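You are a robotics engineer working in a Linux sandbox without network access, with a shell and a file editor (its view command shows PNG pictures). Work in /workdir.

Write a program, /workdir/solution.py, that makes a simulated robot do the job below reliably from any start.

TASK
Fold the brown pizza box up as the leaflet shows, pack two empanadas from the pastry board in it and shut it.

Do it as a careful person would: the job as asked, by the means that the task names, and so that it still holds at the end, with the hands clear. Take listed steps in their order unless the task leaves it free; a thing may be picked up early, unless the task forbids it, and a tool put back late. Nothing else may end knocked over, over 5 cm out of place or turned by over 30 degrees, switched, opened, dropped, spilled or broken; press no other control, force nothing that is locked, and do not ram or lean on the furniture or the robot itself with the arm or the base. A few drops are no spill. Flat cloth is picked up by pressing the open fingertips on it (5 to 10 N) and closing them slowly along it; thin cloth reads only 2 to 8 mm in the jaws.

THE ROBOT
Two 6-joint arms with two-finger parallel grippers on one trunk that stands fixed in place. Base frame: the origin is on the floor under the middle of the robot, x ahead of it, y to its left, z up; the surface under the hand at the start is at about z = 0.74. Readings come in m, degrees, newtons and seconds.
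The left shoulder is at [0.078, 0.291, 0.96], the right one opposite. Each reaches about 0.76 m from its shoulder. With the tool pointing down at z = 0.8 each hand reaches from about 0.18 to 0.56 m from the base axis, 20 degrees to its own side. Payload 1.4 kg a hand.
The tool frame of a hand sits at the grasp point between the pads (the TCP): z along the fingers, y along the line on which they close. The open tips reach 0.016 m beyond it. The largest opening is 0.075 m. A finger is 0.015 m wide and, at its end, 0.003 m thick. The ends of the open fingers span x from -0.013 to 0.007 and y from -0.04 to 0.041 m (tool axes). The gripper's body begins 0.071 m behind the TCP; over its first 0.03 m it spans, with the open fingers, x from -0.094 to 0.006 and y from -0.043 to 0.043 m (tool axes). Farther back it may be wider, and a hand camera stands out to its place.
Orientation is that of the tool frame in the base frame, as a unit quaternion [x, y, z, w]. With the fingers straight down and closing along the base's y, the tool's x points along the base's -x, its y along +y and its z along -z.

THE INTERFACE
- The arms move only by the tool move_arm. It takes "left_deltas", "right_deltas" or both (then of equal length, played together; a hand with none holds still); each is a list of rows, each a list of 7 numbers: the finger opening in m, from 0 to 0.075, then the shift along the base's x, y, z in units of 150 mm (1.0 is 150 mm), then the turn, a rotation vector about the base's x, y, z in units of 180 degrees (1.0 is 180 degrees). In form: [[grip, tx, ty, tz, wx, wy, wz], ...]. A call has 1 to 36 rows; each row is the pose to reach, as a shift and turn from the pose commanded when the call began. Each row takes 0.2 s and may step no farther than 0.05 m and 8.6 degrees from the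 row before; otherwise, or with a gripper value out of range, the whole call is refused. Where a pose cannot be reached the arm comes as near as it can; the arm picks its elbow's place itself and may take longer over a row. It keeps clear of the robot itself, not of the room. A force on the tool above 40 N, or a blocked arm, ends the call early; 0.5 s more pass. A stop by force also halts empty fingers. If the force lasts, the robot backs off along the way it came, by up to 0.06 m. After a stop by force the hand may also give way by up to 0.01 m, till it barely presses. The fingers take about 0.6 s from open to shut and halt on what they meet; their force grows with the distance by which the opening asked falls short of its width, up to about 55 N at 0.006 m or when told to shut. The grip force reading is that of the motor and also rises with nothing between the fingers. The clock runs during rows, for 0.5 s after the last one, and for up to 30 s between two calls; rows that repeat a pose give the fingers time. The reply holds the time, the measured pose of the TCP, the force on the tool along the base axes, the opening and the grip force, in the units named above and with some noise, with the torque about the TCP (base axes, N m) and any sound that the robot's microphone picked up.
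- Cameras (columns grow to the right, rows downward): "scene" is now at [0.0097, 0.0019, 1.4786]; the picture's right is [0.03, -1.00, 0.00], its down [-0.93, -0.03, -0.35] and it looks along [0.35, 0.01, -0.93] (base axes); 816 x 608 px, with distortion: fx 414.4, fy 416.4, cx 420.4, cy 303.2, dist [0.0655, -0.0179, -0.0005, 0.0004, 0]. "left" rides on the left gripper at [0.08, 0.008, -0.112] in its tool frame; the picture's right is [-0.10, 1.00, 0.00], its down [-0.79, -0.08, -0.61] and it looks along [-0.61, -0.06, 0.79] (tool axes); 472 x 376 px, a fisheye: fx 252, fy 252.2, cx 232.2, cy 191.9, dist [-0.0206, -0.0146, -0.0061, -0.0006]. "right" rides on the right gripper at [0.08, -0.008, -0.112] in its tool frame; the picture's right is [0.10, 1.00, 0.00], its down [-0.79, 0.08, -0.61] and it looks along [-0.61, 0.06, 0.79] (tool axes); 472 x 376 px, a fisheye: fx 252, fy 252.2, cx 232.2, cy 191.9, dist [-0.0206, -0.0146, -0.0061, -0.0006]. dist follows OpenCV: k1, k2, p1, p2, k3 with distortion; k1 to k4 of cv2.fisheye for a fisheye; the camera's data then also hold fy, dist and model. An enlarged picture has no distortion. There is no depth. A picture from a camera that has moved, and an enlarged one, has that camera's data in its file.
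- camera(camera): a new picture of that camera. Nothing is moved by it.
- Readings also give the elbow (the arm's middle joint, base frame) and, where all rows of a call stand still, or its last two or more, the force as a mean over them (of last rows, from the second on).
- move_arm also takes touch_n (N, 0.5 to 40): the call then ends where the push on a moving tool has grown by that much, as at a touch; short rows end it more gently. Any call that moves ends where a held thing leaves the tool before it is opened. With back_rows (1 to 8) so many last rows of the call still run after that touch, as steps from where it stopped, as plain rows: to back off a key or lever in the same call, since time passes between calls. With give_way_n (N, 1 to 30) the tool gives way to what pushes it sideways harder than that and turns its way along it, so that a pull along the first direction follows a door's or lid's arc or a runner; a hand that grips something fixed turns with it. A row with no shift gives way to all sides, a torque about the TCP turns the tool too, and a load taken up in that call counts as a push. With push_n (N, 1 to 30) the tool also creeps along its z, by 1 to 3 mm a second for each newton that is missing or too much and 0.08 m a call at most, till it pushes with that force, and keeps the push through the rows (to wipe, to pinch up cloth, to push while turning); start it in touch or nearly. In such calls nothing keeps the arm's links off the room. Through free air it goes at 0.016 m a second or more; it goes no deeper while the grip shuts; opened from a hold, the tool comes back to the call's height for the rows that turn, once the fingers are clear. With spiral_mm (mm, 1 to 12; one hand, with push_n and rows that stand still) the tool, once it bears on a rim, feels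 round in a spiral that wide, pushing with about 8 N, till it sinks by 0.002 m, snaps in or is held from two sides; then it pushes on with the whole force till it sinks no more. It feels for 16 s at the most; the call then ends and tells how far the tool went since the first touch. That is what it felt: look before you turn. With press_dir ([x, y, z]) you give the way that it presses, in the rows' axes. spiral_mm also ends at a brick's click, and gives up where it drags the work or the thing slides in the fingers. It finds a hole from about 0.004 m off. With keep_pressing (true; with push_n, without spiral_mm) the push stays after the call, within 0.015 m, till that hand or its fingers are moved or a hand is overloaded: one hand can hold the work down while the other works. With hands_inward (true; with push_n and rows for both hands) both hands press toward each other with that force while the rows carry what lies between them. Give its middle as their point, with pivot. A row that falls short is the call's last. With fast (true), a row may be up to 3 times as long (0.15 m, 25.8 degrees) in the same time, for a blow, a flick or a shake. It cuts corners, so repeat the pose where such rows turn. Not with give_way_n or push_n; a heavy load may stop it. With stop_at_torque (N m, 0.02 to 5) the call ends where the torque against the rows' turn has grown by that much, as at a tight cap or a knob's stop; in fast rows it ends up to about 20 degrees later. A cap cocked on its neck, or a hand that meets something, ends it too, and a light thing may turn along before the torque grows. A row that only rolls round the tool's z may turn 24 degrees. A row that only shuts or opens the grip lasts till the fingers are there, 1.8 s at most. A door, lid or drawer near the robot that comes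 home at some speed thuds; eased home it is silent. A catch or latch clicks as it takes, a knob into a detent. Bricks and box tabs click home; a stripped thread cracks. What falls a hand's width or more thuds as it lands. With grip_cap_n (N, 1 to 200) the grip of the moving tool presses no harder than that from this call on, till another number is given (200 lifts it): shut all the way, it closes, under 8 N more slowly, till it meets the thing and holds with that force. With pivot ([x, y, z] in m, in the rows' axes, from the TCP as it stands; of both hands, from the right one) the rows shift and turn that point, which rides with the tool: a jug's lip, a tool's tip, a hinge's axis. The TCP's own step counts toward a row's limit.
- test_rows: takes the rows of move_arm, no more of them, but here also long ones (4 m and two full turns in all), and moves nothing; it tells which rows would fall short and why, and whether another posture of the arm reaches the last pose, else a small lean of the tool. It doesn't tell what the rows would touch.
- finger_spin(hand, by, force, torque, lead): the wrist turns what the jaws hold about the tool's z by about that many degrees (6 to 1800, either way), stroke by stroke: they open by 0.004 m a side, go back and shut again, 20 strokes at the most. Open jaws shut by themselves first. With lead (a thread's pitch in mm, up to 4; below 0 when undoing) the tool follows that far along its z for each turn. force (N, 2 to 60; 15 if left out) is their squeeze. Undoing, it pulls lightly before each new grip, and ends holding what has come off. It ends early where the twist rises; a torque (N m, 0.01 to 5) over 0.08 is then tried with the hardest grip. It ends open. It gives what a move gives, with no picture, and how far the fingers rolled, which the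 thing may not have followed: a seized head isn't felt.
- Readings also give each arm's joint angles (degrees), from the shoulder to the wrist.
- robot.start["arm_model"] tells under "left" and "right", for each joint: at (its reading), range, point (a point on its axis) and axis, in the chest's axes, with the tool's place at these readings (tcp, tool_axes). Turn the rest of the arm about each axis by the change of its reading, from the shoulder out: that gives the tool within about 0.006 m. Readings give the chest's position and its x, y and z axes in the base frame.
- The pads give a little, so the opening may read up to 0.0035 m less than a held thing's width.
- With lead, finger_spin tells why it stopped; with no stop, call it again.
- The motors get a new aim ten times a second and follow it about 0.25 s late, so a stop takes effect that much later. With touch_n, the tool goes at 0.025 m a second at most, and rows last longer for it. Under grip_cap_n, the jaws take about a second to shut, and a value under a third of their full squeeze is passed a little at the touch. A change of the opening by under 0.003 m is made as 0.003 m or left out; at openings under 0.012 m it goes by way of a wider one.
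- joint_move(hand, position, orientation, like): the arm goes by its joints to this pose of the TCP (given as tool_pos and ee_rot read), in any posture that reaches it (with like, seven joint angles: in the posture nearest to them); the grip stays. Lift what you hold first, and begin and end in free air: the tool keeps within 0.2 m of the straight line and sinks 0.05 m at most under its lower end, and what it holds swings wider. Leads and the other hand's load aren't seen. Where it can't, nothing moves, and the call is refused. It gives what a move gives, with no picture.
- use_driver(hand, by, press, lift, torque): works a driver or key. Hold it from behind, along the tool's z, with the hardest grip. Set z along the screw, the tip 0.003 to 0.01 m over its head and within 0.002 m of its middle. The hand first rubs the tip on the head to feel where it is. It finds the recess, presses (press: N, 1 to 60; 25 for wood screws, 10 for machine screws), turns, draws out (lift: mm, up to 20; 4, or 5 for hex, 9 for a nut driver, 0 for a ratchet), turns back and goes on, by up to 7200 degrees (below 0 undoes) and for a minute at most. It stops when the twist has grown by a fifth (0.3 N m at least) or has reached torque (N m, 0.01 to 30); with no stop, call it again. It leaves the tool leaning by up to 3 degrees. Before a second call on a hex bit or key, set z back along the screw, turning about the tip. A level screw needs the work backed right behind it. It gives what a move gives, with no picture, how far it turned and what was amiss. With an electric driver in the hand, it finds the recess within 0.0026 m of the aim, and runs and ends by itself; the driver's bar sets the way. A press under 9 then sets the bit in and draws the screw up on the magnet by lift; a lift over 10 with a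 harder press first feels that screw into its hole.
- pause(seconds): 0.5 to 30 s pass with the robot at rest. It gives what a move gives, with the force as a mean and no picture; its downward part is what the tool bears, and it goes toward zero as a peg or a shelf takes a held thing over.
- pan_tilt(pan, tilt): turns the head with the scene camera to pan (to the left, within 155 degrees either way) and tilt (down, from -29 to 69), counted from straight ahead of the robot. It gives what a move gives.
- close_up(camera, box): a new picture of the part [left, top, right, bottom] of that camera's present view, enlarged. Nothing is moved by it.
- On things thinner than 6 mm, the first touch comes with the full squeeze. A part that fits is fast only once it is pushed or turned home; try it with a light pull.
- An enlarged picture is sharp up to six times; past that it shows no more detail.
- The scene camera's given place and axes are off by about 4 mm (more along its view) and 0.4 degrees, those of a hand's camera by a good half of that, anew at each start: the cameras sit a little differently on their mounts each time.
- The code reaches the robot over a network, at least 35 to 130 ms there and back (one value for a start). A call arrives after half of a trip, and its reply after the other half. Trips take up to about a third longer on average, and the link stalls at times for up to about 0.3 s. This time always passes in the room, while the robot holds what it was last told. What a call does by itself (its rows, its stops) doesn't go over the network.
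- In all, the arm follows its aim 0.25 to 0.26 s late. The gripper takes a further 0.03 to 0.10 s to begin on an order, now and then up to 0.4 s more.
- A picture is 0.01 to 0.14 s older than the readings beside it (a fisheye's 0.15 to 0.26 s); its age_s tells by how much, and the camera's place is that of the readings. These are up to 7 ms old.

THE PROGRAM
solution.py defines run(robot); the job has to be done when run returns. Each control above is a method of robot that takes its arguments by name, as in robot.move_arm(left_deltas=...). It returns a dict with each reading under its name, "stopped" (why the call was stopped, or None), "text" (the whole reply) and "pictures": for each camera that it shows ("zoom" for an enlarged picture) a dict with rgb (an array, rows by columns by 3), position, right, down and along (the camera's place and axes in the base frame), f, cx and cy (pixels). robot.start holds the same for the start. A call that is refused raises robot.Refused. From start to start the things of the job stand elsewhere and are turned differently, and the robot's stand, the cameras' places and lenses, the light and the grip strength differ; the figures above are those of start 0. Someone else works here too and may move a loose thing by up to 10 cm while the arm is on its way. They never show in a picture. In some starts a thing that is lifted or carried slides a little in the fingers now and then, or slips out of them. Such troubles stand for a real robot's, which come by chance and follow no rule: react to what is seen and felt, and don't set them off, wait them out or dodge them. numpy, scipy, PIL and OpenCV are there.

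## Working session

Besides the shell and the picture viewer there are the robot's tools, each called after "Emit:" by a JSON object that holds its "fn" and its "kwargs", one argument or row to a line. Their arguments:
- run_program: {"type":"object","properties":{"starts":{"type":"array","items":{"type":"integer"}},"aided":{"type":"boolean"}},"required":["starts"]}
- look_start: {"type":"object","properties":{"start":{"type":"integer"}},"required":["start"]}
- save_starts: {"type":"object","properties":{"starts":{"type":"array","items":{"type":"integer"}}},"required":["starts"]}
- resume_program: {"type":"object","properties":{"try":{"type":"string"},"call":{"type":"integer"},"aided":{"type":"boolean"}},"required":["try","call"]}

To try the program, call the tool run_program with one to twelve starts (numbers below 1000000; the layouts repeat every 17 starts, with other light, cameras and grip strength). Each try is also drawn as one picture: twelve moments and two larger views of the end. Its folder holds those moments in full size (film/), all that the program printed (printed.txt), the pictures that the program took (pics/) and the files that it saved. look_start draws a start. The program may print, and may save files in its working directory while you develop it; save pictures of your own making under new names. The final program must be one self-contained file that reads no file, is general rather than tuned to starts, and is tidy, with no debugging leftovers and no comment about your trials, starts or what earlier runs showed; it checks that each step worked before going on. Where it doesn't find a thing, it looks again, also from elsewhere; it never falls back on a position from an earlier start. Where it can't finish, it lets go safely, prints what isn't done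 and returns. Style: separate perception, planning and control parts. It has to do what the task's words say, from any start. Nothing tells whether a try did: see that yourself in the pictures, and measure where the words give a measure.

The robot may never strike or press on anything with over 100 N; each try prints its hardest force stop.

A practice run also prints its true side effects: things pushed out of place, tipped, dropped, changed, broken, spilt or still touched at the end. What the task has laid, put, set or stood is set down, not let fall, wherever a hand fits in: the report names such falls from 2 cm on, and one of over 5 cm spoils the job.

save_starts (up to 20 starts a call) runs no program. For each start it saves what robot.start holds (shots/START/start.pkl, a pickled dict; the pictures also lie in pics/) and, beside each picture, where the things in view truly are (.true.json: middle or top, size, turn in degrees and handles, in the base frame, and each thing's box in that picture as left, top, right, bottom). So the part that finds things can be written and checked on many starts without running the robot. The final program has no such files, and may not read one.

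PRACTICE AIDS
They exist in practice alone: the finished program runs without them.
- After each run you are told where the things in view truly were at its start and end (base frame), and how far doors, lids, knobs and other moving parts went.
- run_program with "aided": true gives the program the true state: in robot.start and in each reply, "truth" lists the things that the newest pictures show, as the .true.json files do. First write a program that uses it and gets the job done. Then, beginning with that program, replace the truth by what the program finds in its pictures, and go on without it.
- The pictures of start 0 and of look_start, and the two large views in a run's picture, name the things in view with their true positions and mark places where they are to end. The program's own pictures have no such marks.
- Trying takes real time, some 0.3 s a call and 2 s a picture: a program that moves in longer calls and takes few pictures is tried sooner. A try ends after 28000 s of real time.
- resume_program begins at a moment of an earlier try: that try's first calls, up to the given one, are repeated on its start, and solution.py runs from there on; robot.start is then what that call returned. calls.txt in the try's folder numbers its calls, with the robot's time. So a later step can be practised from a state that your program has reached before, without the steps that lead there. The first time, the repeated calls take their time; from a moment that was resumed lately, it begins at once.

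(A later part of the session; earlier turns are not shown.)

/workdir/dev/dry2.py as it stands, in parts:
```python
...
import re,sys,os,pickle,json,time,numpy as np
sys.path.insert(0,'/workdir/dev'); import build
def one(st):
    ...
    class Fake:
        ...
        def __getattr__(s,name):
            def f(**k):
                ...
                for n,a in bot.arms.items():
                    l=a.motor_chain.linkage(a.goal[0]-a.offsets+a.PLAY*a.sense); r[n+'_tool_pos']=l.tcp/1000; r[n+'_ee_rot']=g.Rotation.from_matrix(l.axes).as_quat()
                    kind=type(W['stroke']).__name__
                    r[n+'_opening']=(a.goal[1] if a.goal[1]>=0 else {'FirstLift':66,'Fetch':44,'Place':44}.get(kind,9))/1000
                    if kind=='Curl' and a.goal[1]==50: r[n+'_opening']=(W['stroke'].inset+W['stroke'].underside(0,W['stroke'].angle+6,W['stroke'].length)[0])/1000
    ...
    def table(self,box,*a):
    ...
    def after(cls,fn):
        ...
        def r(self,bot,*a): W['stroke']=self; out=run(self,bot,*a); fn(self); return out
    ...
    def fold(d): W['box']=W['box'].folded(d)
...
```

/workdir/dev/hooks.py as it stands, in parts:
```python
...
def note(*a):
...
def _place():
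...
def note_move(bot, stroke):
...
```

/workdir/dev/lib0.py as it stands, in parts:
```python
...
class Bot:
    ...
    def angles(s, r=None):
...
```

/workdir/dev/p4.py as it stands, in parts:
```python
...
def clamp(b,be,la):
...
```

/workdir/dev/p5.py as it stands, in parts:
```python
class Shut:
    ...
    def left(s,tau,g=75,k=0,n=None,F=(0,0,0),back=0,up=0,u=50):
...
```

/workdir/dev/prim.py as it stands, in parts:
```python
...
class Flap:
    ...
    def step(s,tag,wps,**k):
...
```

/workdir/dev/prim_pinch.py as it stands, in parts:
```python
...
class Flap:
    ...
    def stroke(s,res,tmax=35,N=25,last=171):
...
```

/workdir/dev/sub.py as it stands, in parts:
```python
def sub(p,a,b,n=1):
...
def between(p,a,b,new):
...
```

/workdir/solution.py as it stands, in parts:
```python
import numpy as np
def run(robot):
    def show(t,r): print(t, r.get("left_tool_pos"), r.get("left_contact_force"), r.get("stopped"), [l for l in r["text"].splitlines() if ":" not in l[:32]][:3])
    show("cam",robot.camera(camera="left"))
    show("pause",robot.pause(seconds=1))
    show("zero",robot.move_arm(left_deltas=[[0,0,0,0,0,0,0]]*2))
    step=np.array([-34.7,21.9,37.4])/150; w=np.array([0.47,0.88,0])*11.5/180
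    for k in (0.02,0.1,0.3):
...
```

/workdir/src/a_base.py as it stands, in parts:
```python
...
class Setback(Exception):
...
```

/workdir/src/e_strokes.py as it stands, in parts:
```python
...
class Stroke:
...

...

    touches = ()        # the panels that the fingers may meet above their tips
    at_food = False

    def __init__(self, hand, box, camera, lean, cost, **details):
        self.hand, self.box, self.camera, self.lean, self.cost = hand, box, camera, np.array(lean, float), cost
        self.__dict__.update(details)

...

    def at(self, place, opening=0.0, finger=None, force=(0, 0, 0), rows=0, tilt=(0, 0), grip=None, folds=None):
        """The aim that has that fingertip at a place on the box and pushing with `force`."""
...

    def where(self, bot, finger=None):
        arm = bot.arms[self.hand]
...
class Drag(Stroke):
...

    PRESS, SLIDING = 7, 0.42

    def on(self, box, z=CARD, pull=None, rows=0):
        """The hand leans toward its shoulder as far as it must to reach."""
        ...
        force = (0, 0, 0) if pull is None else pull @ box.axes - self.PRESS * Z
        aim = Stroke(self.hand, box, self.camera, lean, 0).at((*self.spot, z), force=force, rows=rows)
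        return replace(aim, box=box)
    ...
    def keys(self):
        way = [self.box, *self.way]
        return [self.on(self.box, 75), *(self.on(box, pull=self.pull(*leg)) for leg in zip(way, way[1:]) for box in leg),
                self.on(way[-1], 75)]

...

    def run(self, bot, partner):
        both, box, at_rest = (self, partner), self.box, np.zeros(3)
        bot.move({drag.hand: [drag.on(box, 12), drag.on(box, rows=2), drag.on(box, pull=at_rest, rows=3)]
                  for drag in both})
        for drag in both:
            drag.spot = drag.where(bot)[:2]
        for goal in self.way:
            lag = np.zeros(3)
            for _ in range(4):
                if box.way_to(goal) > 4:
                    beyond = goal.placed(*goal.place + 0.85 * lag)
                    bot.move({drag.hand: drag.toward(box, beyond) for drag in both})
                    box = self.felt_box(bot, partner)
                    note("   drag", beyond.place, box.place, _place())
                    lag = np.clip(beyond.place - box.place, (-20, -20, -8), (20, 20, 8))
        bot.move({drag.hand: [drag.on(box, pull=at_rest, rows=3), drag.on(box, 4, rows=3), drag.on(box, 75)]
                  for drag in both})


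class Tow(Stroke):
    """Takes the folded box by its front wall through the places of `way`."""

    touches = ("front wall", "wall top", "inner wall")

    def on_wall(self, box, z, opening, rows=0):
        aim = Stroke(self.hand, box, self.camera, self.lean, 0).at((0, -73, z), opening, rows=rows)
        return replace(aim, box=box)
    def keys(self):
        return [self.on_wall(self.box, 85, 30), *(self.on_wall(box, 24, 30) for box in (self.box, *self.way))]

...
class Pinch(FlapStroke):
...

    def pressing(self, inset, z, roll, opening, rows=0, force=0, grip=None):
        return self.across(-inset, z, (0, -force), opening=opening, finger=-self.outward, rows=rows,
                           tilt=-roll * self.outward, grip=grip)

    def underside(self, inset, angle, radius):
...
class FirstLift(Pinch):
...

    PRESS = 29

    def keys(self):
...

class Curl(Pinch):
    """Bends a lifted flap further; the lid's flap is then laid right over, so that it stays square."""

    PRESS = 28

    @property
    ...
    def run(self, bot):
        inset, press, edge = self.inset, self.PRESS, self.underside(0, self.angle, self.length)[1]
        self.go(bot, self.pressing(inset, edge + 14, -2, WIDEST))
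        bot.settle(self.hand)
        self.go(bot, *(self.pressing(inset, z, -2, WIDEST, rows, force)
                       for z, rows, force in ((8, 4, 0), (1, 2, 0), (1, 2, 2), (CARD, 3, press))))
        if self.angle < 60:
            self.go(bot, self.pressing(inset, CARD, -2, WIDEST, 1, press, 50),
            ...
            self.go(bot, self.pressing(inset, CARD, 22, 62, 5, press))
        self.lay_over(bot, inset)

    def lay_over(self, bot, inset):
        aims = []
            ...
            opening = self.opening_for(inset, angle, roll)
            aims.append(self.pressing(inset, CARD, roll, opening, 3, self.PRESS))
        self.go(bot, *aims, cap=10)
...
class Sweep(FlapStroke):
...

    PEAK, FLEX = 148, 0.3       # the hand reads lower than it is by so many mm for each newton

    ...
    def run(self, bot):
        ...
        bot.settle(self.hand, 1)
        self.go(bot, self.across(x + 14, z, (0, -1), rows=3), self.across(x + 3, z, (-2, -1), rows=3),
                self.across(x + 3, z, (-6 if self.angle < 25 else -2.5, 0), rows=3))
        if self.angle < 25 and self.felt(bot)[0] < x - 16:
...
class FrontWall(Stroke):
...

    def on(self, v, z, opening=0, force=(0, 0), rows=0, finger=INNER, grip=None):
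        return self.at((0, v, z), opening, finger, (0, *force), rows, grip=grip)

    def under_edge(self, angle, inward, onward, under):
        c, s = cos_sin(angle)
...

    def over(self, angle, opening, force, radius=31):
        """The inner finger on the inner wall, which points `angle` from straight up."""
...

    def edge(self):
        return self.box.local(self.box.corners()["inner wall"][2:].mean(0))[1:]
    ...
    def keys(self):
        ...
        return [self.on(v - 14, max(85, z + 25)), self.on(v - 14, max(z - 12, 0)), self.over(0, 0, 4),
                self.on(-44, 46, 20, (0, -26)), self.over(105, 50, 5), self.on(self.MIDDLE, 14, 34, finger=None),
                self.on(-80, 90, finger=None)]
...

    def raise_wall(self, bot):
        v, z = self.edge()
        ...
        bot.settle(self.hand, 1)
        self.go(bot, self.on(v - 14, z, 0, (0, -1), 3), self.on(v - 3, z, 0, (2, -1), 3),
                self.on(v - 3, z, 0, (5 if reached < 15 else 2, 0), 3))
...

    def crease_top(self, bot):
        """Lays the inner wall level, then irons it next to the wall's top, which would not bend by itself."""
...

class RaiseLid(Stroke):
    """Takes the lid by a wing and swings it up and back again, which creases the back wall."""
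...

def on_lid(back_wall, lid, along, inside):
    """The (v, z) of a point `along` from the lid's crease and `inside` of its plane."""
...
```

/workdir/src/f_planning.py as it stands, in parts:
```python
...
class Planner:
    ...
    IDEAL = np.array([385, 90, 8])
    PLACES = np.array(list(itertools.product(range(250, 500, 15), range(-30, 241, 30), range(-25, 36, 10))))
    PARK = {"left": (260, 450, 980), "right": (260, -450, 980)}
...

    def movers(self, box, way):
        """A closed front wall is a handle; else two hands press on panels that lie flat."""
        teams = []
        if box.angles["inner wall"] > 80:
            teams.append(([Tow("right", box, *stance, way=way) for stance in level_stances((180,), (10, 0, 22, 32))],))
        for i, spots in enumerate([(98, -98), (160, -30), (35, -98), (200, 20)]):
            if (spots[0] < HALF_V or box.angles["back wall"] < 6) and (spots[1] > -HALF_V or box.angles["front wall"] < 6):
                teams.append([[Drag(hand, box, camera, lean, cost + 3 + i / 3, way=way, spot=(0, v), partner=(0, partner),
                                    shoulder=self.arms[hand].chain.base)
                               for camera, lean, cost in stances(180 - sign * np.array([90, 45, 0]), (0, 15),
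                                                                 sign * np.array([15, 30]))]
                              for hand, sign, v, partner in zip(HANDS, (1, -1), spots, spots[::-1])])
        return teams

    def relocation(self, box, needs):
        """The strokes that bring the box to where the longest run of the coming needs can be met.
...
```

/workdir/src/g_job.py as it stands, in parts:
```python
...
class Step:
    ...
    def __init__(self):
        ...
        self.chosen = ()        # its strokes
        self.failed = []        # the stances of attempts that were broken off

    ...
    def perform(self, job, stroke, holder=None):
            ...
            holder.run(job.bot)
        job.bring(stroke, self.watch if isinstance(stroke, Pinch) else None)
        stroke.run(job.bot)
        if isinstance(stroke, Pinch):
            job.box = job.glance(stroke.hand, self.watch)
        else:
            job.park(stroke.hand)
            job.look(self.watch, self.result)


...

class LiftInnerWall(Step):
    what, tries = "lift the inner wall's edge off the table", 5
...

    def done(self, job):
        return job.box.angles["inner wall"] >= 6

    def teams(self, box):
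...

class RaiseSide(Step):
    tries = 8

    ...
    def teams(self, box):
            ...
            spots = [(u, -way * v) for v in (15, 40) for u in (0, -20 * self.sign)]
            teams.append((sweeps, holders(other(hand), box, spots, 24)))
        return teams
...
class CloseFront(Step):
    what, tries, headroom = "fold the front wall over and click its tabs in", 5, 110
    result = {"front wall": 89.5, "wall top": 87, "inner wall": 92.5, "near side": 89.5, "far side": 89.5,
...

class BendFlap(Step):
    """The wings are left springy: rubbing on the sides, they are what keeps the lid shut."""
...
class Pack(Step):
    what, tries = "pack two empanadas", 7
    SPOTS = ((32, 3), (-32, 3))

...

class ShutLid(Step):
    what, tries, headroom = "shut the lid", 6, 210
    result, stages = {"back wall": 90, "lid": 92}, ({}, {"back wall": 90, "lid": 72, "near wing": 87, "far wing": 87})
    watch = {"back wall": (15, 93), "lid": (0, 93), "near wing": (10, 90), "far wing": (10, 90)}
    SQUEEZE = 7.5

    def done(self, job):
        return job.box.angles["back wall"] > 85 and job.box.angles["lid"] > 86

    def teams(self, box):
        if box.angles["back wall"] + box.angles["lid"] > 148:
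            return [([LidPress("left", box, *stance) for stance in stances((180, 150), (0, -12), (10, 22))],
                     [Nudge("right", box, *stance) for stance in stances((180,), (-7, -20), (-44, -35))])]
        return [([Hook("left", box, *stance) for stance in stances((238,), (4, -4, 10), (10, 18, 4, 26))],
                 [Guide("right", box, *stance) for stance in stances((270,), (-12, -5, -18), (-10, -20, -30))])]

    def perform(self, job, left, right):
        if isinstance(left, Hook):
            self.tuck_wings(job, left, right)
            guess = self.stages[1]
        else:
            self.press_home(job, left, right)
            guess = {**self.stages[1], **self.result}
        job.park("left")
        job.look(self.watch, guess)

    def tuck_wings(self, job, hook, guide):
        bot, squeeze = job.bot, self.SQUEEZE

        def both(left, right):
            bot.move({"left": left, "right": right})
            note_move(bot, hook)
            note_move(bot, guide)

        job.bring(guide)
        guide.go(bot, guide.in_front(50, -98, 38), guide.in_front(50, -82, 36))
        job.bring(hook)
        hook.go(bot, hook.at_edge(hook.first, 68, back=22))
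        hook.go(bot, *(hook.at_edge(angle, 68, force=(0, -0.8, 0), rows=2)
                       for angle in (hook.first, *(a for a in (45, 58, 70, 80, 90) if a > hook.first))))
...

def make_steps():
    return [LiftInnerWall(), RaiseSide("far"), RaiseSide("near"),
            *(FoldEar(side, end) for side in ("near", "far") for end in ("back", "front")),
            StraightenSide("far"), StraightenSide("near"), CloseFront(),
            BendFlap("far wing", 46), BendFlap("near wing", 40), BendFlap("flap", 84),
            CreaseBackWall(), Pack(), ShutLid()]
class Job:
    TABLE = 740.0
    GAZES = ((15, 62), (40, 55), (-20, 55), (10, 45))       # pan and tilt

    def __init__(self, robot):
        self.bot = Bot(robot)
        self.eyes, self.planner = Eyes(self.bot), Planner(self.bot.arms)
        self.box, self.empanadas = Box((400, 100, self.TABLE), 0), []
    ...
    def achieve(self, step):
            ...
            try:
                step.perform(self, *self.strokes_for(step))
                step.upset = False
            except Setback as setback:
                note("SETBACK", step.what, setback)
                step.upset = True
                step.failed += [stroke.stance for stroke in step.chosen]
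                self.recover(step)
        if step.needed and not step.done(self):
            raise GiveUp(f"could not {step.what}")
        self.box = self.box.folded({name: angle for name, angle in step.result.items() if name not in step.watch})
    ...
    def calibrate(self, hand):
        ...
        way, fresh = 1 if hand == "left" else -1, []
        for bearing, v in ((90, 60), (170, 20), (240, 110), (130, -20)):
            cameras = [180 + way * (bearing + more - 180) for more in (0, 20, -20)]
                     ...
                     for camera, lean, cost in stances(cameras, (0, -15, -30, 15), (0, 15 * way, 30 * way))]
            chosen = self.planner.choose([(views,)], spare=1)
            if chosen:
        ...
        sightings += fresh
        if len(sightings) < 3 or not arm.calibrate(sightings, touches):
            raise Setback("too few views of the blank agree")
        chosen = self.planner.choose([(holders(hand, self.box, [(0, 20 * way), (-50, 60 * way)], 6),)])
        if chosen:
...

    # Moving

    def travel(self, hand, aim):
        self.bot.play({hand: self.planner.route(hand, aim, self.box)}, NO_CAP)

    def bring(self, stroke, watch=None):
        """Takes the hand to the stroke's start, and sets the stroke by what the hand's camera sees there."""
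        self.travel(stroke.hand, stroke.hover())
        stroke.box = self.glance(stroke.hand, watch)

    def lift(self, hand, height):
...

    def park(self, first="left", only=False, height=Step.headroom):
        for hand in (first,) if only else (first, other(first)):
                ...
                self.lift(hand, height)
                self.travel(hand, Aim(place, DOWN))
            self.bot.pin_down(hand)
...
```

```bash
cd /workdir; cat > /tmp/e2.py <<'EOF'
import sys; sys.path.insert(0,'/workdir/dev')
from sub import *
sub('S','''    at_food = False

''','''    at_food = False
    leaves = None       # the creases afterwards, if the stroke does only a part of its step

''')
between('S','    def at(self, place, opening=0.0','    def where(','''    def at(self, place, opening=0.0, finger=None, force=(0, 0, 0), rows=0, tilt=(0, 0), grip=None, folds=None,
           torque=(0, 0, 0)):
        """The aim that has that fingertip at a place on the box and pushing with `force`."""
        axes = self.axes(tilt)
        tip, force = self.tip(axes, opening, finger), self.box.axes @ force
        return Aim(self.box.point(place) - tip, axes, opening if grip is None else grip,
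                   np.r_[force, cross(tip, force) + self.box.axes @ torque], rows, folds and self.box.folded(folds))

    def bearable(self, bot, wanted):
        """As much of that downward press as the hand, which already presses a little, can keep up."""
        arm = bot.arms[self.hand]
        return np.clip(LASTING_FORCE - arm.force - arm.aim.wrench[2], wanted - 6, wanted)

''')
sub('S','''    PRESS, SLIDING = 7, 0.42

    def on(self, box, z=CARD, pull=None, rows=0):''','''    PRESS, SLIDING = 13, 0.45
    level = CARD        # the card's height as this hand feels it

    def on(self, box, up=0, pull=None, rows=0):''')
sub('S','.at((*self.spot, z), force=force, rows=rows)','.at((*self.spot, self.level + up), force=force, rows=rows)')
between('S','    def run(self, bot, partner):\n        both, box, at_rest','class Tow','''    def run(self, bot, partner):
        both, box, at_rest = (self, partner), self.box, np.zeros(3)
        bot.move({drag.hand: [drag.on(box, 20), drag.on(box, rows=3), drag.on(box, pull=at_rest, rows=3)]
                  for drag in both})
        for drag in both:
            drag.spot, drag.level = drag.where(bot)[:2], drag.where(bot)[2]
        for goal in self.way:
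            lag = np.zeros(3)
            for _ in range(3):
                if box.way_to(goal) > 5:
                    beyond = goal.placed(*goal.place + 0.85 * lag)
                    bot.move({drag.hand: drag.toward(box, beyond) for drag in both})
                    box, self.level, partner.level = self.felt_box(bot, partner), self.where(bot)[2], partner.where(bot)[2]
                    note("   drag", beyond.place, box.place, round(self.level), round(partner.level), _place())
                    lag = np.clip(beyond.place - box.place, (-20, -20, -8), (20, 20, 8))
        bot.move({drag.hand: [drag.on(box, pull=at_rest, rows=3), drag.on(box, 1, rows=3), drag.on(box, 72)]
                  for drag in both})


''')
sub('S','[self.on(self.box, 75), *(','[self.on(self.box, 72), *(')
sub('S','self.on(way[-1], 75)]','self.on(way[-1], 72)]')
sub('S','''    """Takes the folded box by its front wall through the places of `way`."""

    touches = ("front wall", "wall top", "inner wall")
''','''    """Takes the box by the wall that stands at `spot` through the places of `way`."""
''')
sub('S','.at((0, -73, z), opening, rows=rows)','.at((*self.spot, z), opening, rows=rows)')
sub('S','''[self.on_wall(self.box, 85, 30), *(self.on_wall(box, 24, 30) for box in (self.box, *self.way))]''',
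 '''[self.on_wall(self.box, 85, 30), *(self.on_wall(box, 24, 30) for box in (self.box, *self.way)),
                self.on_wall(self.way[-1], 85, 30)]''')
between('P','    def movers(','        for i, spots in','''    def movers(self, box, way):
        """A wall that stands is a handle; else two hands press on panels that lie flat."""
        tows = []
        if box.angles["inner wall"] > 80:
            tows += [Tow("right", box, *stance, way=way, spot=(0, FrontWall.MIDDLE), touches=FrontWall.touches)
                     for stance in level_stances((180,), (10, 0, 22, 32))]
        for side, sign in SIDES.items():
            sag = 90 - box.angles[side + " side"]
            if sag < 22:
                tows += [Tow(hand, box, camera, lean + (sign * sag, 0), cost + 1, way=way,
                             spot=(sign * (HALF_U + 0.4 * sag), 0), touches=(side + " side",))
                         for hand, cameras in zip(HANDS, ((90, 270), (270, 90)))
                         for camera, lean, cost in level_stances(cameras, (0, 12, 25, -10))]
        teams = [(tows,)]
''')
sub('P','range(-25, 36, 10)','range(-25, 56, 10)')
sub('S','''rows=0, force=0, grip=None):
        return self.across(-inset, z, (0, -force), opening=opening, finger=-self.outward, rows=rows,
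                           tilt=-roll * self.outward, grip=grip)
''','''rows=0, force=0, grip=None, share=0):
        """`share` is the part of the force that the outer finger bears."""
        return self.across(-inset, z, (0, -force), opening=opening, finger=-self.outward, rows=rows, grip=grip,
                           tilt=-roll * self.outward, torque=share * opening * cross(Z, (*self.outward, 0)))
''')
between('S','''    PRESS = 29
''','class Curl','''    PRESS, SPAN, MOST = 27, 64, 40

    def keys(self):
        inset = 69 - self.length
        return [self.pressing(inset, 70, 0, WIDEST), self.pressing(inset - 11, CARD, -3, WIDEST, force=self.PRESS),
                self.pressing(inset - 11, CARD, 26, WIDEST, force=self.PRESS), self.lookout()]

    def lookout(self):
        """A small lift shows only in a view across the crease."""
        return self.pressing(110, 75, 0, WIDEST)

    def run(self, bot):
        inset, span = 69 - self.length, self.SPAN
        self.go(bot, self.pressing(inset, 10 + self.length * cos_sin(self.angle)[1], -2.5, WIDEST))
        bot.settle(self.hand, 2)
        # Pressing lightly, the inner finger draws the card up to the outer one, which stands on the table.
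        self.go(bot, self.pressing(inset, CARD, -2.5, WIDEST, 2), self.pressing(inset, CARD, -2.5, WIDEST, 3, 12, share=5),
                self.pressing(inset - WIDEST + span, CARD, -2.7, span, 3, 12, share=5))
        inset, press = self.take_bearings(bot, self.angle), self.bearable(bot, self.PRESS)
        self.go(bot, self.pressing(inset, CARD, -2.7, span, 4, press, share=5),
                self.pressing(inset, CARD, -2.7, span, 5, press, SHUT, 5), self.pressing(inset, CARD, -1, span, 2, press, SHUT),
                cap=8)
        if bot.arms[self.hand].opening < self.length + 5:
            raise Setback("the fingers missed the edge")
        inset, aims = self.take_bearings(bot, self.angle), []
        top = max(angle for angle in range(20, 51) if self.roll_for(inset, angle) <= 26)
        for angle in np.linspace(3, top, 6):
            roll = self.roll_for(inset, angle)
            aims.append(self.pressing(inset, CARD, roll, self.opening_for(inset, angle, roll), 1, press, SHUT))
        self.go(bot, *aims, cap=0.85 * press)
        self.go(bot, self.pressing(inset, CARD, roll, WIDEST, 3, 16),
                self.pressing(inset, CARD, 0.6 * roll, WIDEST, 2, 10), self.pressing(inset, 9, 0.3 * roll, WIDEST, 2),
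                self.pressing(inset, 70, 0, WIDEST), self.lookout(), cap=NO_CAP)


''')
sub('S','''    PRESS = 28
''','''    PRESS, MOST = 26, 105
''')
sub('S','''        inset, press, edge = self.inset, self.PRESS, self.underside(0, self.angle, self.length)[1]
''','''        inset, edge = self.inset, self.underside(0, self.angle, self.length)[1]
''')
sub('S','''(1, 2, 2), (CARD, 3, press))))
''','''(1, 2, 2), (CARD, 2, 12))))
        press = self.bearable(bot, self.PRESS)
        self.go(bot, self.pressing(inset, CARD, -2, WIDEST, 2, press))
''')
sub('S','''        self.lay_over(bot, inset)

    def lay_over(self, bot, inset):''','''        self.lay_over(bot, inset, press)

    def lay_over(self, bot, inset, press):''')
sub('S','roll, opening, 3, self.PRESS))','roll, opening, 3, press))')
sub('S','PEAK, FLEX = 148, 0.3 ','PEAK, FLEX = 148, 0.1 ')
sub('S','''self.across(x + 14, z, (0, -1), rows=3), self.across(x + 3, z, (-2, -1), rows=3),
                self.across(x + 3, z, (-6 if self.angle < 25 else -2.5, 0), rows=3))''','''self.across(x + 14, z, (0, -1.5), rows=3), self.across(x + 3, z, (-2.5, -1.5), rows=3),
                self.across(x + 3, z, (-6 if self.angle < 25 else -2.5, 0), rows=3))''')
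# front wall
between('S','''    def on(self, v, z, opening=0, force=(0, 0), rows=0, finger=INNER''','    def under_edge','''    def on(self, v, z, opening=0, force=(0, 0), rows=0):
        return self.at((0, v, z), opening, self.INNER, (0, *force), rows)

    def astride(self, z, opening, rows=0):
        return self.at((0, self.MIDDLE, z), opening, rows=rows)

    def pinching(self, z, rows, press=0, roll=0, opening=10):
        """Rolled, the inner fingertip takes the inner wall's foot out to the slots and down."""
        return self.at((0, self.MIDDLE + 5, z), opening + 0.5 * roll, self.INNER, (0, -1.5, -press), rows, (0, roll), SHUT,
                       torque=(-180 * min(roll, 5), 0, 0))

''')
between('S','    def over(self, angle, opening, force, radius=31)','    def edge(self)','''    def over(self, angle, opening, force, pull=0, radius=31):
        """The inner finger on the inner wall, which points `angle` from straight up; a pull bends the wall's top first."""
        (c, s), (half_c, half_s) = cos_sin(angle), cos_sin(angle / 2)
        return self.on(-HALF_V + WALL_TOP * half_s + radius * s - 3 * c, 44.7 + WALL_TOP * half_c + radius * c + 2 * s,
                       opening, (force * c + pull * s, pull * c - force * s), 3)

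''')
between('S','''                self.on(-44, 46, 20, (0, -26))''','    def raise_wall','''                self.over(105, 52, 5), self.astride(14, 34), self.pinching(14, 0, 20, 13), self.astride(90, WIDEST)]

    def run(self, bot):
        clicks = bot.clicks
        if self.rolled < 130:
            self.raise_wall(bot)
        if self.rolled < 245:
            self.roll_over(bot)
        else:
            self.go(bot, self.astride(14, 46))
        for _ in range(2):
            self.seat_tabs(bot)
            if bot.clicks < clicks + 2:
                self.drag_down(bot, clicks + 2)
            if bot.clicks > clicks:
                return self.level_top(bot)
        self.go(bot, self.astride(20, WIDEST, 5), self.astride(90, WIDEST))

''')
sub('S','''self.on(v - 14, z, 0, (0, -1), 3), self.on(v - 3, z, 0, (2, -1), 3),''','''self.on(v - 14, z, 0, (0, -1.5), 3), self.on(v - 3, z, 0, (2.5, -1.5), 3),''')
between('S','    def crease_top','class RaiseLid','''    def roll_over(self, bot):
        for row in ((45, 20, 3.6, 0.6, 28), (68, 40, 3.9, 1.4, 28), (88, 52, 4.1, 1.5, 28), (105, 52, 4.4, 1.8, 29),
                    (122, 46, 4.6, 1.3, 31), (140, 36, 4.7, 0.7, 33), (160, 26, 4, 0, 35)):
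            self.go(bot, self.over(*row))

    def seat_tabs(self, bot):
        for cap in (30, 45):
            self.go(bot, self.pinching(14, 3, -1, opening=14), self.pinching(14, 5, -1), cap=cap)
            if bot.arms[self.hand].opening < 10.5:
                break
        for roll, press in ((5, 3), (9, 12), (13, 18)):
            self.go(bot, self.pinching(14, 3, press, roll))
        self.go(bot, replace(self.pinching(14, 4, 0, 8), opening=24, wrench=NO_WRENCH), self.astride(14, 34, 4), cap=NO_CAP)

    def drag_down(self, bot, clicks):
        """Lets the pinching fingers slide down the doubled wall."""
        self.go(bot, self.astride(27, 24), speed=40)
        self.go(bot, self.pinching(27, 8), cap=12)
        for force in (10, 17, 23):
            self.go(bot, self.pinching(18, 4, force))
            if bot.clicks >= clicks:
                break
        z = self.where(bot)[2]
        self.go(bot, self.pinching(z, 3), self.astride(z, 30, 4), cap=12)

    def level_top(self, bot):
        self.go(bot, self.astride(62, 30, 5), self.on(-72, 60, rows=5), cap=NO_CAP)
        bot.settle(self.hand, 2)
        self.go(bot, *(self.on(-72, 47, 0, (0, -force), 4) for force in (4, 10, 15)))
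        self.go(bot, self.on(-72, 48, rows=3), self.on(-72, 85))


''')
between('S','def on_lid(back_wall',None,'''class LidStroke(Stroke):
    """A `swing` is the pair of the back wall's and the lid's angle."""

    @property
    def swing(self):
        return self.box.angles["back wall"], self.box.angles["lid"]

    def on_lid(self, swing, u, along, inside, force=(0, 0, 0), rows=0, shift=(0, 0), wings=None):
        """The fingertips `along` from the lid's crease and `inside` of its plane, then shifted in v and z."""
        (c, s), (lid_c, lid_s) = cos_sin(swing[0]), cos_sin(sum(swing))
        v = HALF_V + WALL * c + along * lid_c - inside * lid_s + shift[0]
        z = CARD / 2 + WALL * s + along * lid_s + inside * lid_c + shift[1]
        folds = {"back wall": swing[0], "lid": swing[1], **({side + " wing": wings for side in SIDES} if wings else {})}
        return self.at((u, v, z), force=force, rows=rows, folds=folds)


class Chock(Stroke):
    """The shut fingers stand before the front wall, so that the box cannot slide."""

    touches = FrontWall.touches

    def hover(self):
        return self.at((0, -105, 85))

    def keys(self):
        return [self.at((0, -82, 32))]

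    def run(self, bot):
        self.go(bot, self.at((0, -98, 34)), *self.keys())


class LidPush(LidStroke):
    """The shut fingers lead the lid by its edge till the wings nearly meet the sides, and let it back."""

    touches, leaves = ("lid", "flap"), {"back wall": 53, "lid": 20}

    def at_edge(self, angle, force=(0, 0), rows=0, back=0, up=0):
        below = 26 * np.array(cos_sin(max(angle, 90 - self.lean[1])))
        return self.on_lid((min(angle, 90), max(angle - 90, 0)), 0, LID_LENGTH, -3, (0, *force), rows, (back, up) - below)

    def keys(self):
        first = sum(self.swing)
        return [self.at_edge(first, back=30, up=45), self.at_edge(first, back=22), self.at_edge(90, (-1, 0)),
                self.at_edge(128, (-1, -2)), self.at_edge(62, back=15, up=60)]

    def run(self, bot):
        first = sum(self.swing)
        self.go(bot, self.at_edge(first, back=22))
        self.go(bot, *(self.at_edge(angle, (-0.8, 0), 2) for angle in (first, *(a for a in (45, 58, 70, 80, 90) if a > first))))
        self.go(bot, *(self.at_edge(angle, force, 3)
                       for angle, force in ((100, (-1.4, -0.5)), (114, (-1.2, -1.2)), (128, (-0.9, -1.6)))))
        self.go(bot, *(self.at_edge(angle, rows=2) for angle in (116, 104, 92, 80, 68)), self.at_edge(62, back=15, up=60))


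class Clamp(LidStroke):
    """One of the two hands whose shut fingers squeeze the wings square and lead them in between the sides."""

    SQUEEZE, OPEN = 7.2, (90, 34)
    leaves = {"back wall": 88, "lid": 70, "near wing": 88, "far wing": 88}

    def __init__(self, *stance, side):
        super().__init__(*stance)
        self.sign, self.wing, self.touches = SIDES[side], side + " wing", (side + " wing",)

    def beside(self, out, up=0, rows=0):
        c, s = PANELS[self.wing].length * np.array(cos_sin(self.box.angles[self.wing]))
        return self.on_lid(self.swing, self.sign * (LID_U + c + out), 100, min(25, s - 1), rows=rows, shift=(0, up))

    def on_wing(self, swing, squeeze, rows=0, out=0, up=0, lead=0.6):
        c, s = cos_sin(sum(swing))
        return self.on_lid(swing, self.sign * (LID_U + 2 + out), 100, 25, (-self.sign * squeeze, -lead * s, lead * c), rows,
                           (0, up), 88)

    def keys(self):
        return [self.beside(16, 60), self.beside(16),
                *(self.on_wing(swing, self.SQUEEZE) for swing in (self.swing, self.OPEN, (90, 56))),
                self.on_wing((90, 68), 0, out=12), self.on_wing((90, 68), 0, out=16, up=60)]

    def run(self, bot, partner):
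        def both(aims):
            bot.move({clamp.hand: aims(clamp) for clamp in (self, partner)})
            note_move(bot, self)
            note_move(bot, partner)

        both(lambda clamp: [clamp.beside(16)])
        both(lambda clamp: [clamp.beside(2, rows=3), clamp.on_wing(clamp.swing, self.SQUEEZE, 10, lead=0)])
        for share in (0.35, 0.7, 1):
            both(lambda clamp: [clamp.on_wing(clamp.swing + share * np.subtract(self.OPEN, clamp.swing), self.SQUEEZE, 4)])
        for lid, squeeze in ((42, self.SQUEEZE), (50, self.SQUEEZE), (58, 6), (68, 3)):
            both(lambda clamp: [clamp.on_wing((90, lid), squeeze, 3, lead=0.9)])
        both(lambda clamp: [clamp.on_wing((90, 68), 0, 3), clamp.on_wing((90, 68), 0, 3, 12, lead=0),
                            clamp.on_wing((90, 68), 0, out=16, up=60, lead=0)])


class LidPress(LidStroke):
    """The shut fingers press the lid down close to its crease, where it still gives way to a nudge."""

    def on(self, lid, force=0, pull=0, rows=3):
        c, s = cos_sin(lid)
        return self.on_lid((90, lid), 0, 45, -2, (0, pull - force * c, -force * s), rows)

    def keys(self):
        return [self.at((0, 40, 115)), self.on(75, 10, 3), self.on(90, 18), self.on(75, 10)]

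    def lower(self, bot):
        """Drawn back, the lid may take its flap in at once; True if so."""
        self.go(bot, self.on(40, rows=0), self.on(62), self.on(70, 3, 1.5), self.on(76, 6, 3), self.on(84, 8, 3, 4))
        return self.where(bot)[2] < 52

    def hold_for(self, bot, nudge):
        self.go(bot, self.on(75, 3.5, -1))
        nudge.go(bot, nudge.on(-85, 56))
        bot.settle(nudge.hand, 1)
        for v, force in ((-70, 1.5), (-66, 3), (-64, 4)):
            bot.move({nudge.hand: [nudge.on(v, 56, force, 4)], self.hand: [self.on(75, 3.5, -0.6 * force, 4)]})
            note_move(bot, nudge)
        self.go(bot, self.on(80, 7, -2), self.on(82, 10, -2))
        nudge.go(bot, nudge.on(-100, 60), nudge.on(-125, 85))

    def run(self, bot):
        self.go(bot, self.on(87, 10, -1, 4))
        if self.where(bot)[2] < 52:
            self.go(bot, self.on(90, 14, -2, 4), self.on(90, 18, -2, 4))
        self.go(bot, self.on(90), self.on(80), self.at((0, 30, 120)))


class Nudge(Stroke):
    """The shut fingers push the lid's flap off the top of the front wall."""

    touches = ("flap",)

    def on(self, v, z, force=0, rows=0):
        return self.at((0, v, z), force=(0, force, 0), rows=rows)

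    def keys(self):
        return [*[self.on(-125, 85)] * 3, self.on(-68, 58, 4)]
''')

# ---- job
sub('G','''        job.bring(stroke, self.watch if isinstance(stroke, Pinch) else None)
        stroke.run(job.bot)
        if isinstance(stroke, Pinch):
            job.box = job.glance(stroke.hand, self.watch)
        else:
            job.park(stroke.hand)
            job.look(self.watch, self.result)
''','''        own = {stroke.panel: (0, stroke.MOST)} if isinstance(stroke, Pinch) else None
        job.bring(stroke, own if isinstance(stroke, Curl) else None)
        stroke.run(job.bot)
        if own:
            job.box = job.glance(stroke.hand, own)
        else:
            self.review(job, stroke)

    def review(self, job, stroke):
        job.park(stroke.hand, box=job.box.folded(stroke.leaves or self.result))
        job.look(self.watch, stroke.leaves or self.result)

    def progress(self, box):
        return sum(box.angles[name] for name in self.watch)
''')
between('G','class LiftInnerWall','class RaiseSide','')
sub('G','[LiftInnerWall(), RaiseSide','[RaiseSide')
sub('G','''class RaiseSide(Step):
    tries = 8''','''class RaiseSide(Step):
    tries = 10''')
sub('G','box, spots, 24)','box, spots, 22)')
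sub('G','''click its tabs in", 5, 110''','''click its tabs in", 10, 110''')
between('G','''
    def done(self, job):
        return job.bot.clicks''','class BendFlap','''    stages = ({}, {"inner wall": 10})

    def done(self, job):
        return job.bot.clicks > 0 and self.progress(job.box) > 245

    def teams(self, box):
        if self.progress(box) < (15 if self.upset else 4.5):
            return pinches(FirstLift, box, "inner wall", (0, -15))
        rolls = [FrontWall("right", box, *stance) for stance in level_stances((180,), (12, 0, 25))]
        return [(rolls, holders("left", box, [(0, 50), (0, 35), (0, 95)], 22))]


''')
sub('G','SPOTS = ((32, 3), (-32, 3))','SPOTS = ((32, 5), (-32, 5))')
between('G','class ShutLid','def make_steps','''class ShutLid(Step):
    what, tries, headroom = "shut the lid", 9, 210
    result, stages = {**Clamp.leaves, "back wall": 90, "lid": 91}, ({}, LidPush.leaves, Clamp.leaves)
    watch = {"back wall": (15, 93), "lid": (0, 95), "near wing": (10, 90), "far wing": (10, 90)}

    def done(self, job):
        return job.box.angles["back wall"] > 84 and self.swung(job.box) > 176

    @staticmethod
    def swung(box):
        return box.angles["back wall"] + box.angles["lid"]

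    def teams(self, box):
        if self.swung(box) < 58:
            return [([LidPush("left", box, *stance) for stance in stances((180, 150, 210), (0, -12), (10, 20, 30))],
                     [Chock("right", box, *stance) for stance in stances((180, 230), (0, -15), (-25, -35, -44))])]
        if self.swung(box) > 142 and min(box.angles[side + " wing"] for side in SIDES) > 72:
            return [([LidPress("left", box, *stance) for stance in stances((180, 150, 120), (0, -12, 12), (10, 22))],
                     [Nudge("right", box, *stance) for stance in stances((180,), (-7, -20), (-35, -44, -25))])]
        return [[[Clamp(hand, box, *stance, side=side)
                  for stance in stances((90, 270, 70, 110, 250, 290), SIDES[side] * np.array([14, 22]), (0, -12, 12, -24, 24))]
                 for hand, side in zip(HANDS, ("far", "near"))]]

    def perform(self, job, left, right):
        if isinstance(left, LidPush):
            return super().perform(job, left, right)
        job.bring(left)
        if isinstance(left, Clamp):
            job.bring(right)
            left.run(job.bot, right)
        else:
            if not left.lower(job.bot):
                job.bring(right)
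                left.hold_for(job.bot, right)
            left.run(job.bot)
        self.review(job, right)


''')
sub('G','BendFlap("far wing", 46), BendFlap("near wing", 40)','BendFlap("far wing", 46), BendFlap("near wing", 42)')
sub('G','''            try:
                step.perform(self, *self.strokes_for(step))
                step.upset = False
            except Setback as setback:
                note("SETBACK", step.what, setback)
                step.upset = True
                step.failed += [stroke.stance for stroke in step.chosen]
                self.recover(step)
''','''            before = step.progress(self.box)
            try:
                step.perform(self, *self.strokes_for(step))
                step.upset = False
            except Setback as setback:
                note("SETBACK", step.what, setback)
                step.upset = True
                self.recover(step)
            if step.upset or (step.watch and step.progress(self.box) < before + 3):
                step.failed += [stroke.stance for stroke in step.chosen]
''')
sub('G','# the stances of attempts that were broken off','# the stances of attempts that came to nothing')
between('G','''        for bearing, v in ((90, 60)''','''            chosen = self.planner.choose([(views,)]''','''        for bearing, (u, v, z), (lean_u, lean_v) in self.VIEWS:
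            cameras = [180 + way * (bearing + more - 180) for more in (0, 20, -20)]
            views = [Peer(hand, self.box, camera, lean, cost + i / 2, place=(u + more, way * v, z))
                     for i, more in enumerate((0, -50, 50))
                     for camera, lean, cost in stances(cameras, lean_u + np.array([0, -15, 15]),
                                                       way * (lean_v + np.array([0, 15, -15])))]
''')
sub('G','len(sightings) < 3 or','len(sightings) < 4 or')
between('G','''        chosen = self.planner.choose([(holders(hand, self.box, [(0, 20 * way)''','    # Moving','''        for spots in ([(-60, 60 * way), (0, 60 * way)], [(90, 0), (50, 20 * way)]):
            chosen = self.planner.choose([(holders(hand, self.box, spots, 6),)])
            if chosen:
                self.bring(chosen[0])
                chosen[0].run(self.bot)
                touches.append((arm.joints - arm.offsets, self.TABLE + CARD - 0.3))
                arm.calibrate(sightings, touches)
                self.lift(hand, Step.headroom)
        self.park(hand)

''')
sub('G','''# pan and tilt
''','''# pan and tilt
    VIEWS = ((90, (-60, 90, 72), (0, 0)), (90, (110, 40, 72), (0, 10)), (130, (20, -60, 72), (0, 25)),
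             (180, (-30, -90, 72), (-10, 0)), (170, (0, 20, 90), (-25, 0)), (180, (-20, 150, 120), (5, 20)),
             (245, (60, 110, 72), (0, 0)))                  # the left hand's bearing, place and lean
''')
sub('G','''    def travel(self, hand, aim):
        self.bot.play({hand: self.planner.route(hand, aim, self.box)}, NO_CAP)
''','''    def travel(self, hand, aim, box=None):
        self.bot.play({hand: self.planner.route(hand, aim, box or self.box)}, NO_CAP)
''')
sub('G','only=False, height=Step.headroom):','only=False, height=Step.headroom, box=None):')
sub('G','self.travel(hand, Aim(place, DOWN))','self.travel(hand, Aim(place, DOWN), box)')
sub('G','''        self.travel(stroke.hand, stroke.hover())
        stroke.box =''','''        self.travel(stroke.hand, stroke.hover())
        self.bot.pin_down(stroke.hand)
        stroke.box =''')
d='/workdir/dev/dry2.py'
sub(d,"a.goal[0]-a.offsets+a.PLAY*a.sense);","a.goal[0]-a.offsets-a.give(a.goal[0],a.goal[2])); r[n+'_contact_force']=a.goal[2][:3];")
between(d,"    tw,ph=","    t0=","""    after(g.LidPush,lambda s: fold(s.leaves)); after(g.Clamp,lambda s: fold(s.leaves)); after(g.LidPress,lambda s: fold(g.ShutLid.result))
    lower=g.LidPress.lower; g.LidPress.lower=lambda s,b: lower(s,b) and False
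""")
sub(d,"'FirstLift':66","'FirstLift':63")
EOF
python3 /tmp/e2.py && time python3 dev/dry2.py 16 7
```

```text
start 16 whole calls 699 pics 116 robot 912s cpu 78s
    5 6s relocation Drag [370. 150.  15.] spare 1 serves 7 of 23
    5 6s cpu 43.3
    239 337s relocation Tow [370. 180.  -5.] spare 1 serves 4 of 16
    239 337s cpu 9.3
    319 460s relocation Tow [370. 150.  -5.] spare 1 serves 11 of 13
    319 460s cpu 6.0
    629 822s relocation Tow [385.  90.  25.] spare 1 serves 3 of 3
start 7 whole calls 697 pics 116 robot 909s cpu 59s
    3 1s relocation Drag [415. 120.  15.] spare 1 serves 7 of 23
    3 1s cpu 25.1
    237 334s relocation Tow [385. 180.  -5.] spare 1 serves 4 of 16
    237 334s cpu 12.8
    317 459s relocation Tow [400. 150.  -5.] spare 1 serves 11 of 13
    317 459s cpu 6.2
    627 822s relocation Tow [400.  90.  25.] spare 1 serves 3 of 3
real	2m17.373s
user	2m17.125s
sys	0m0.188s
```

```bash
cd /workdir; python3 dev/build.py truth=1
```

```text
built 2763 lines
```

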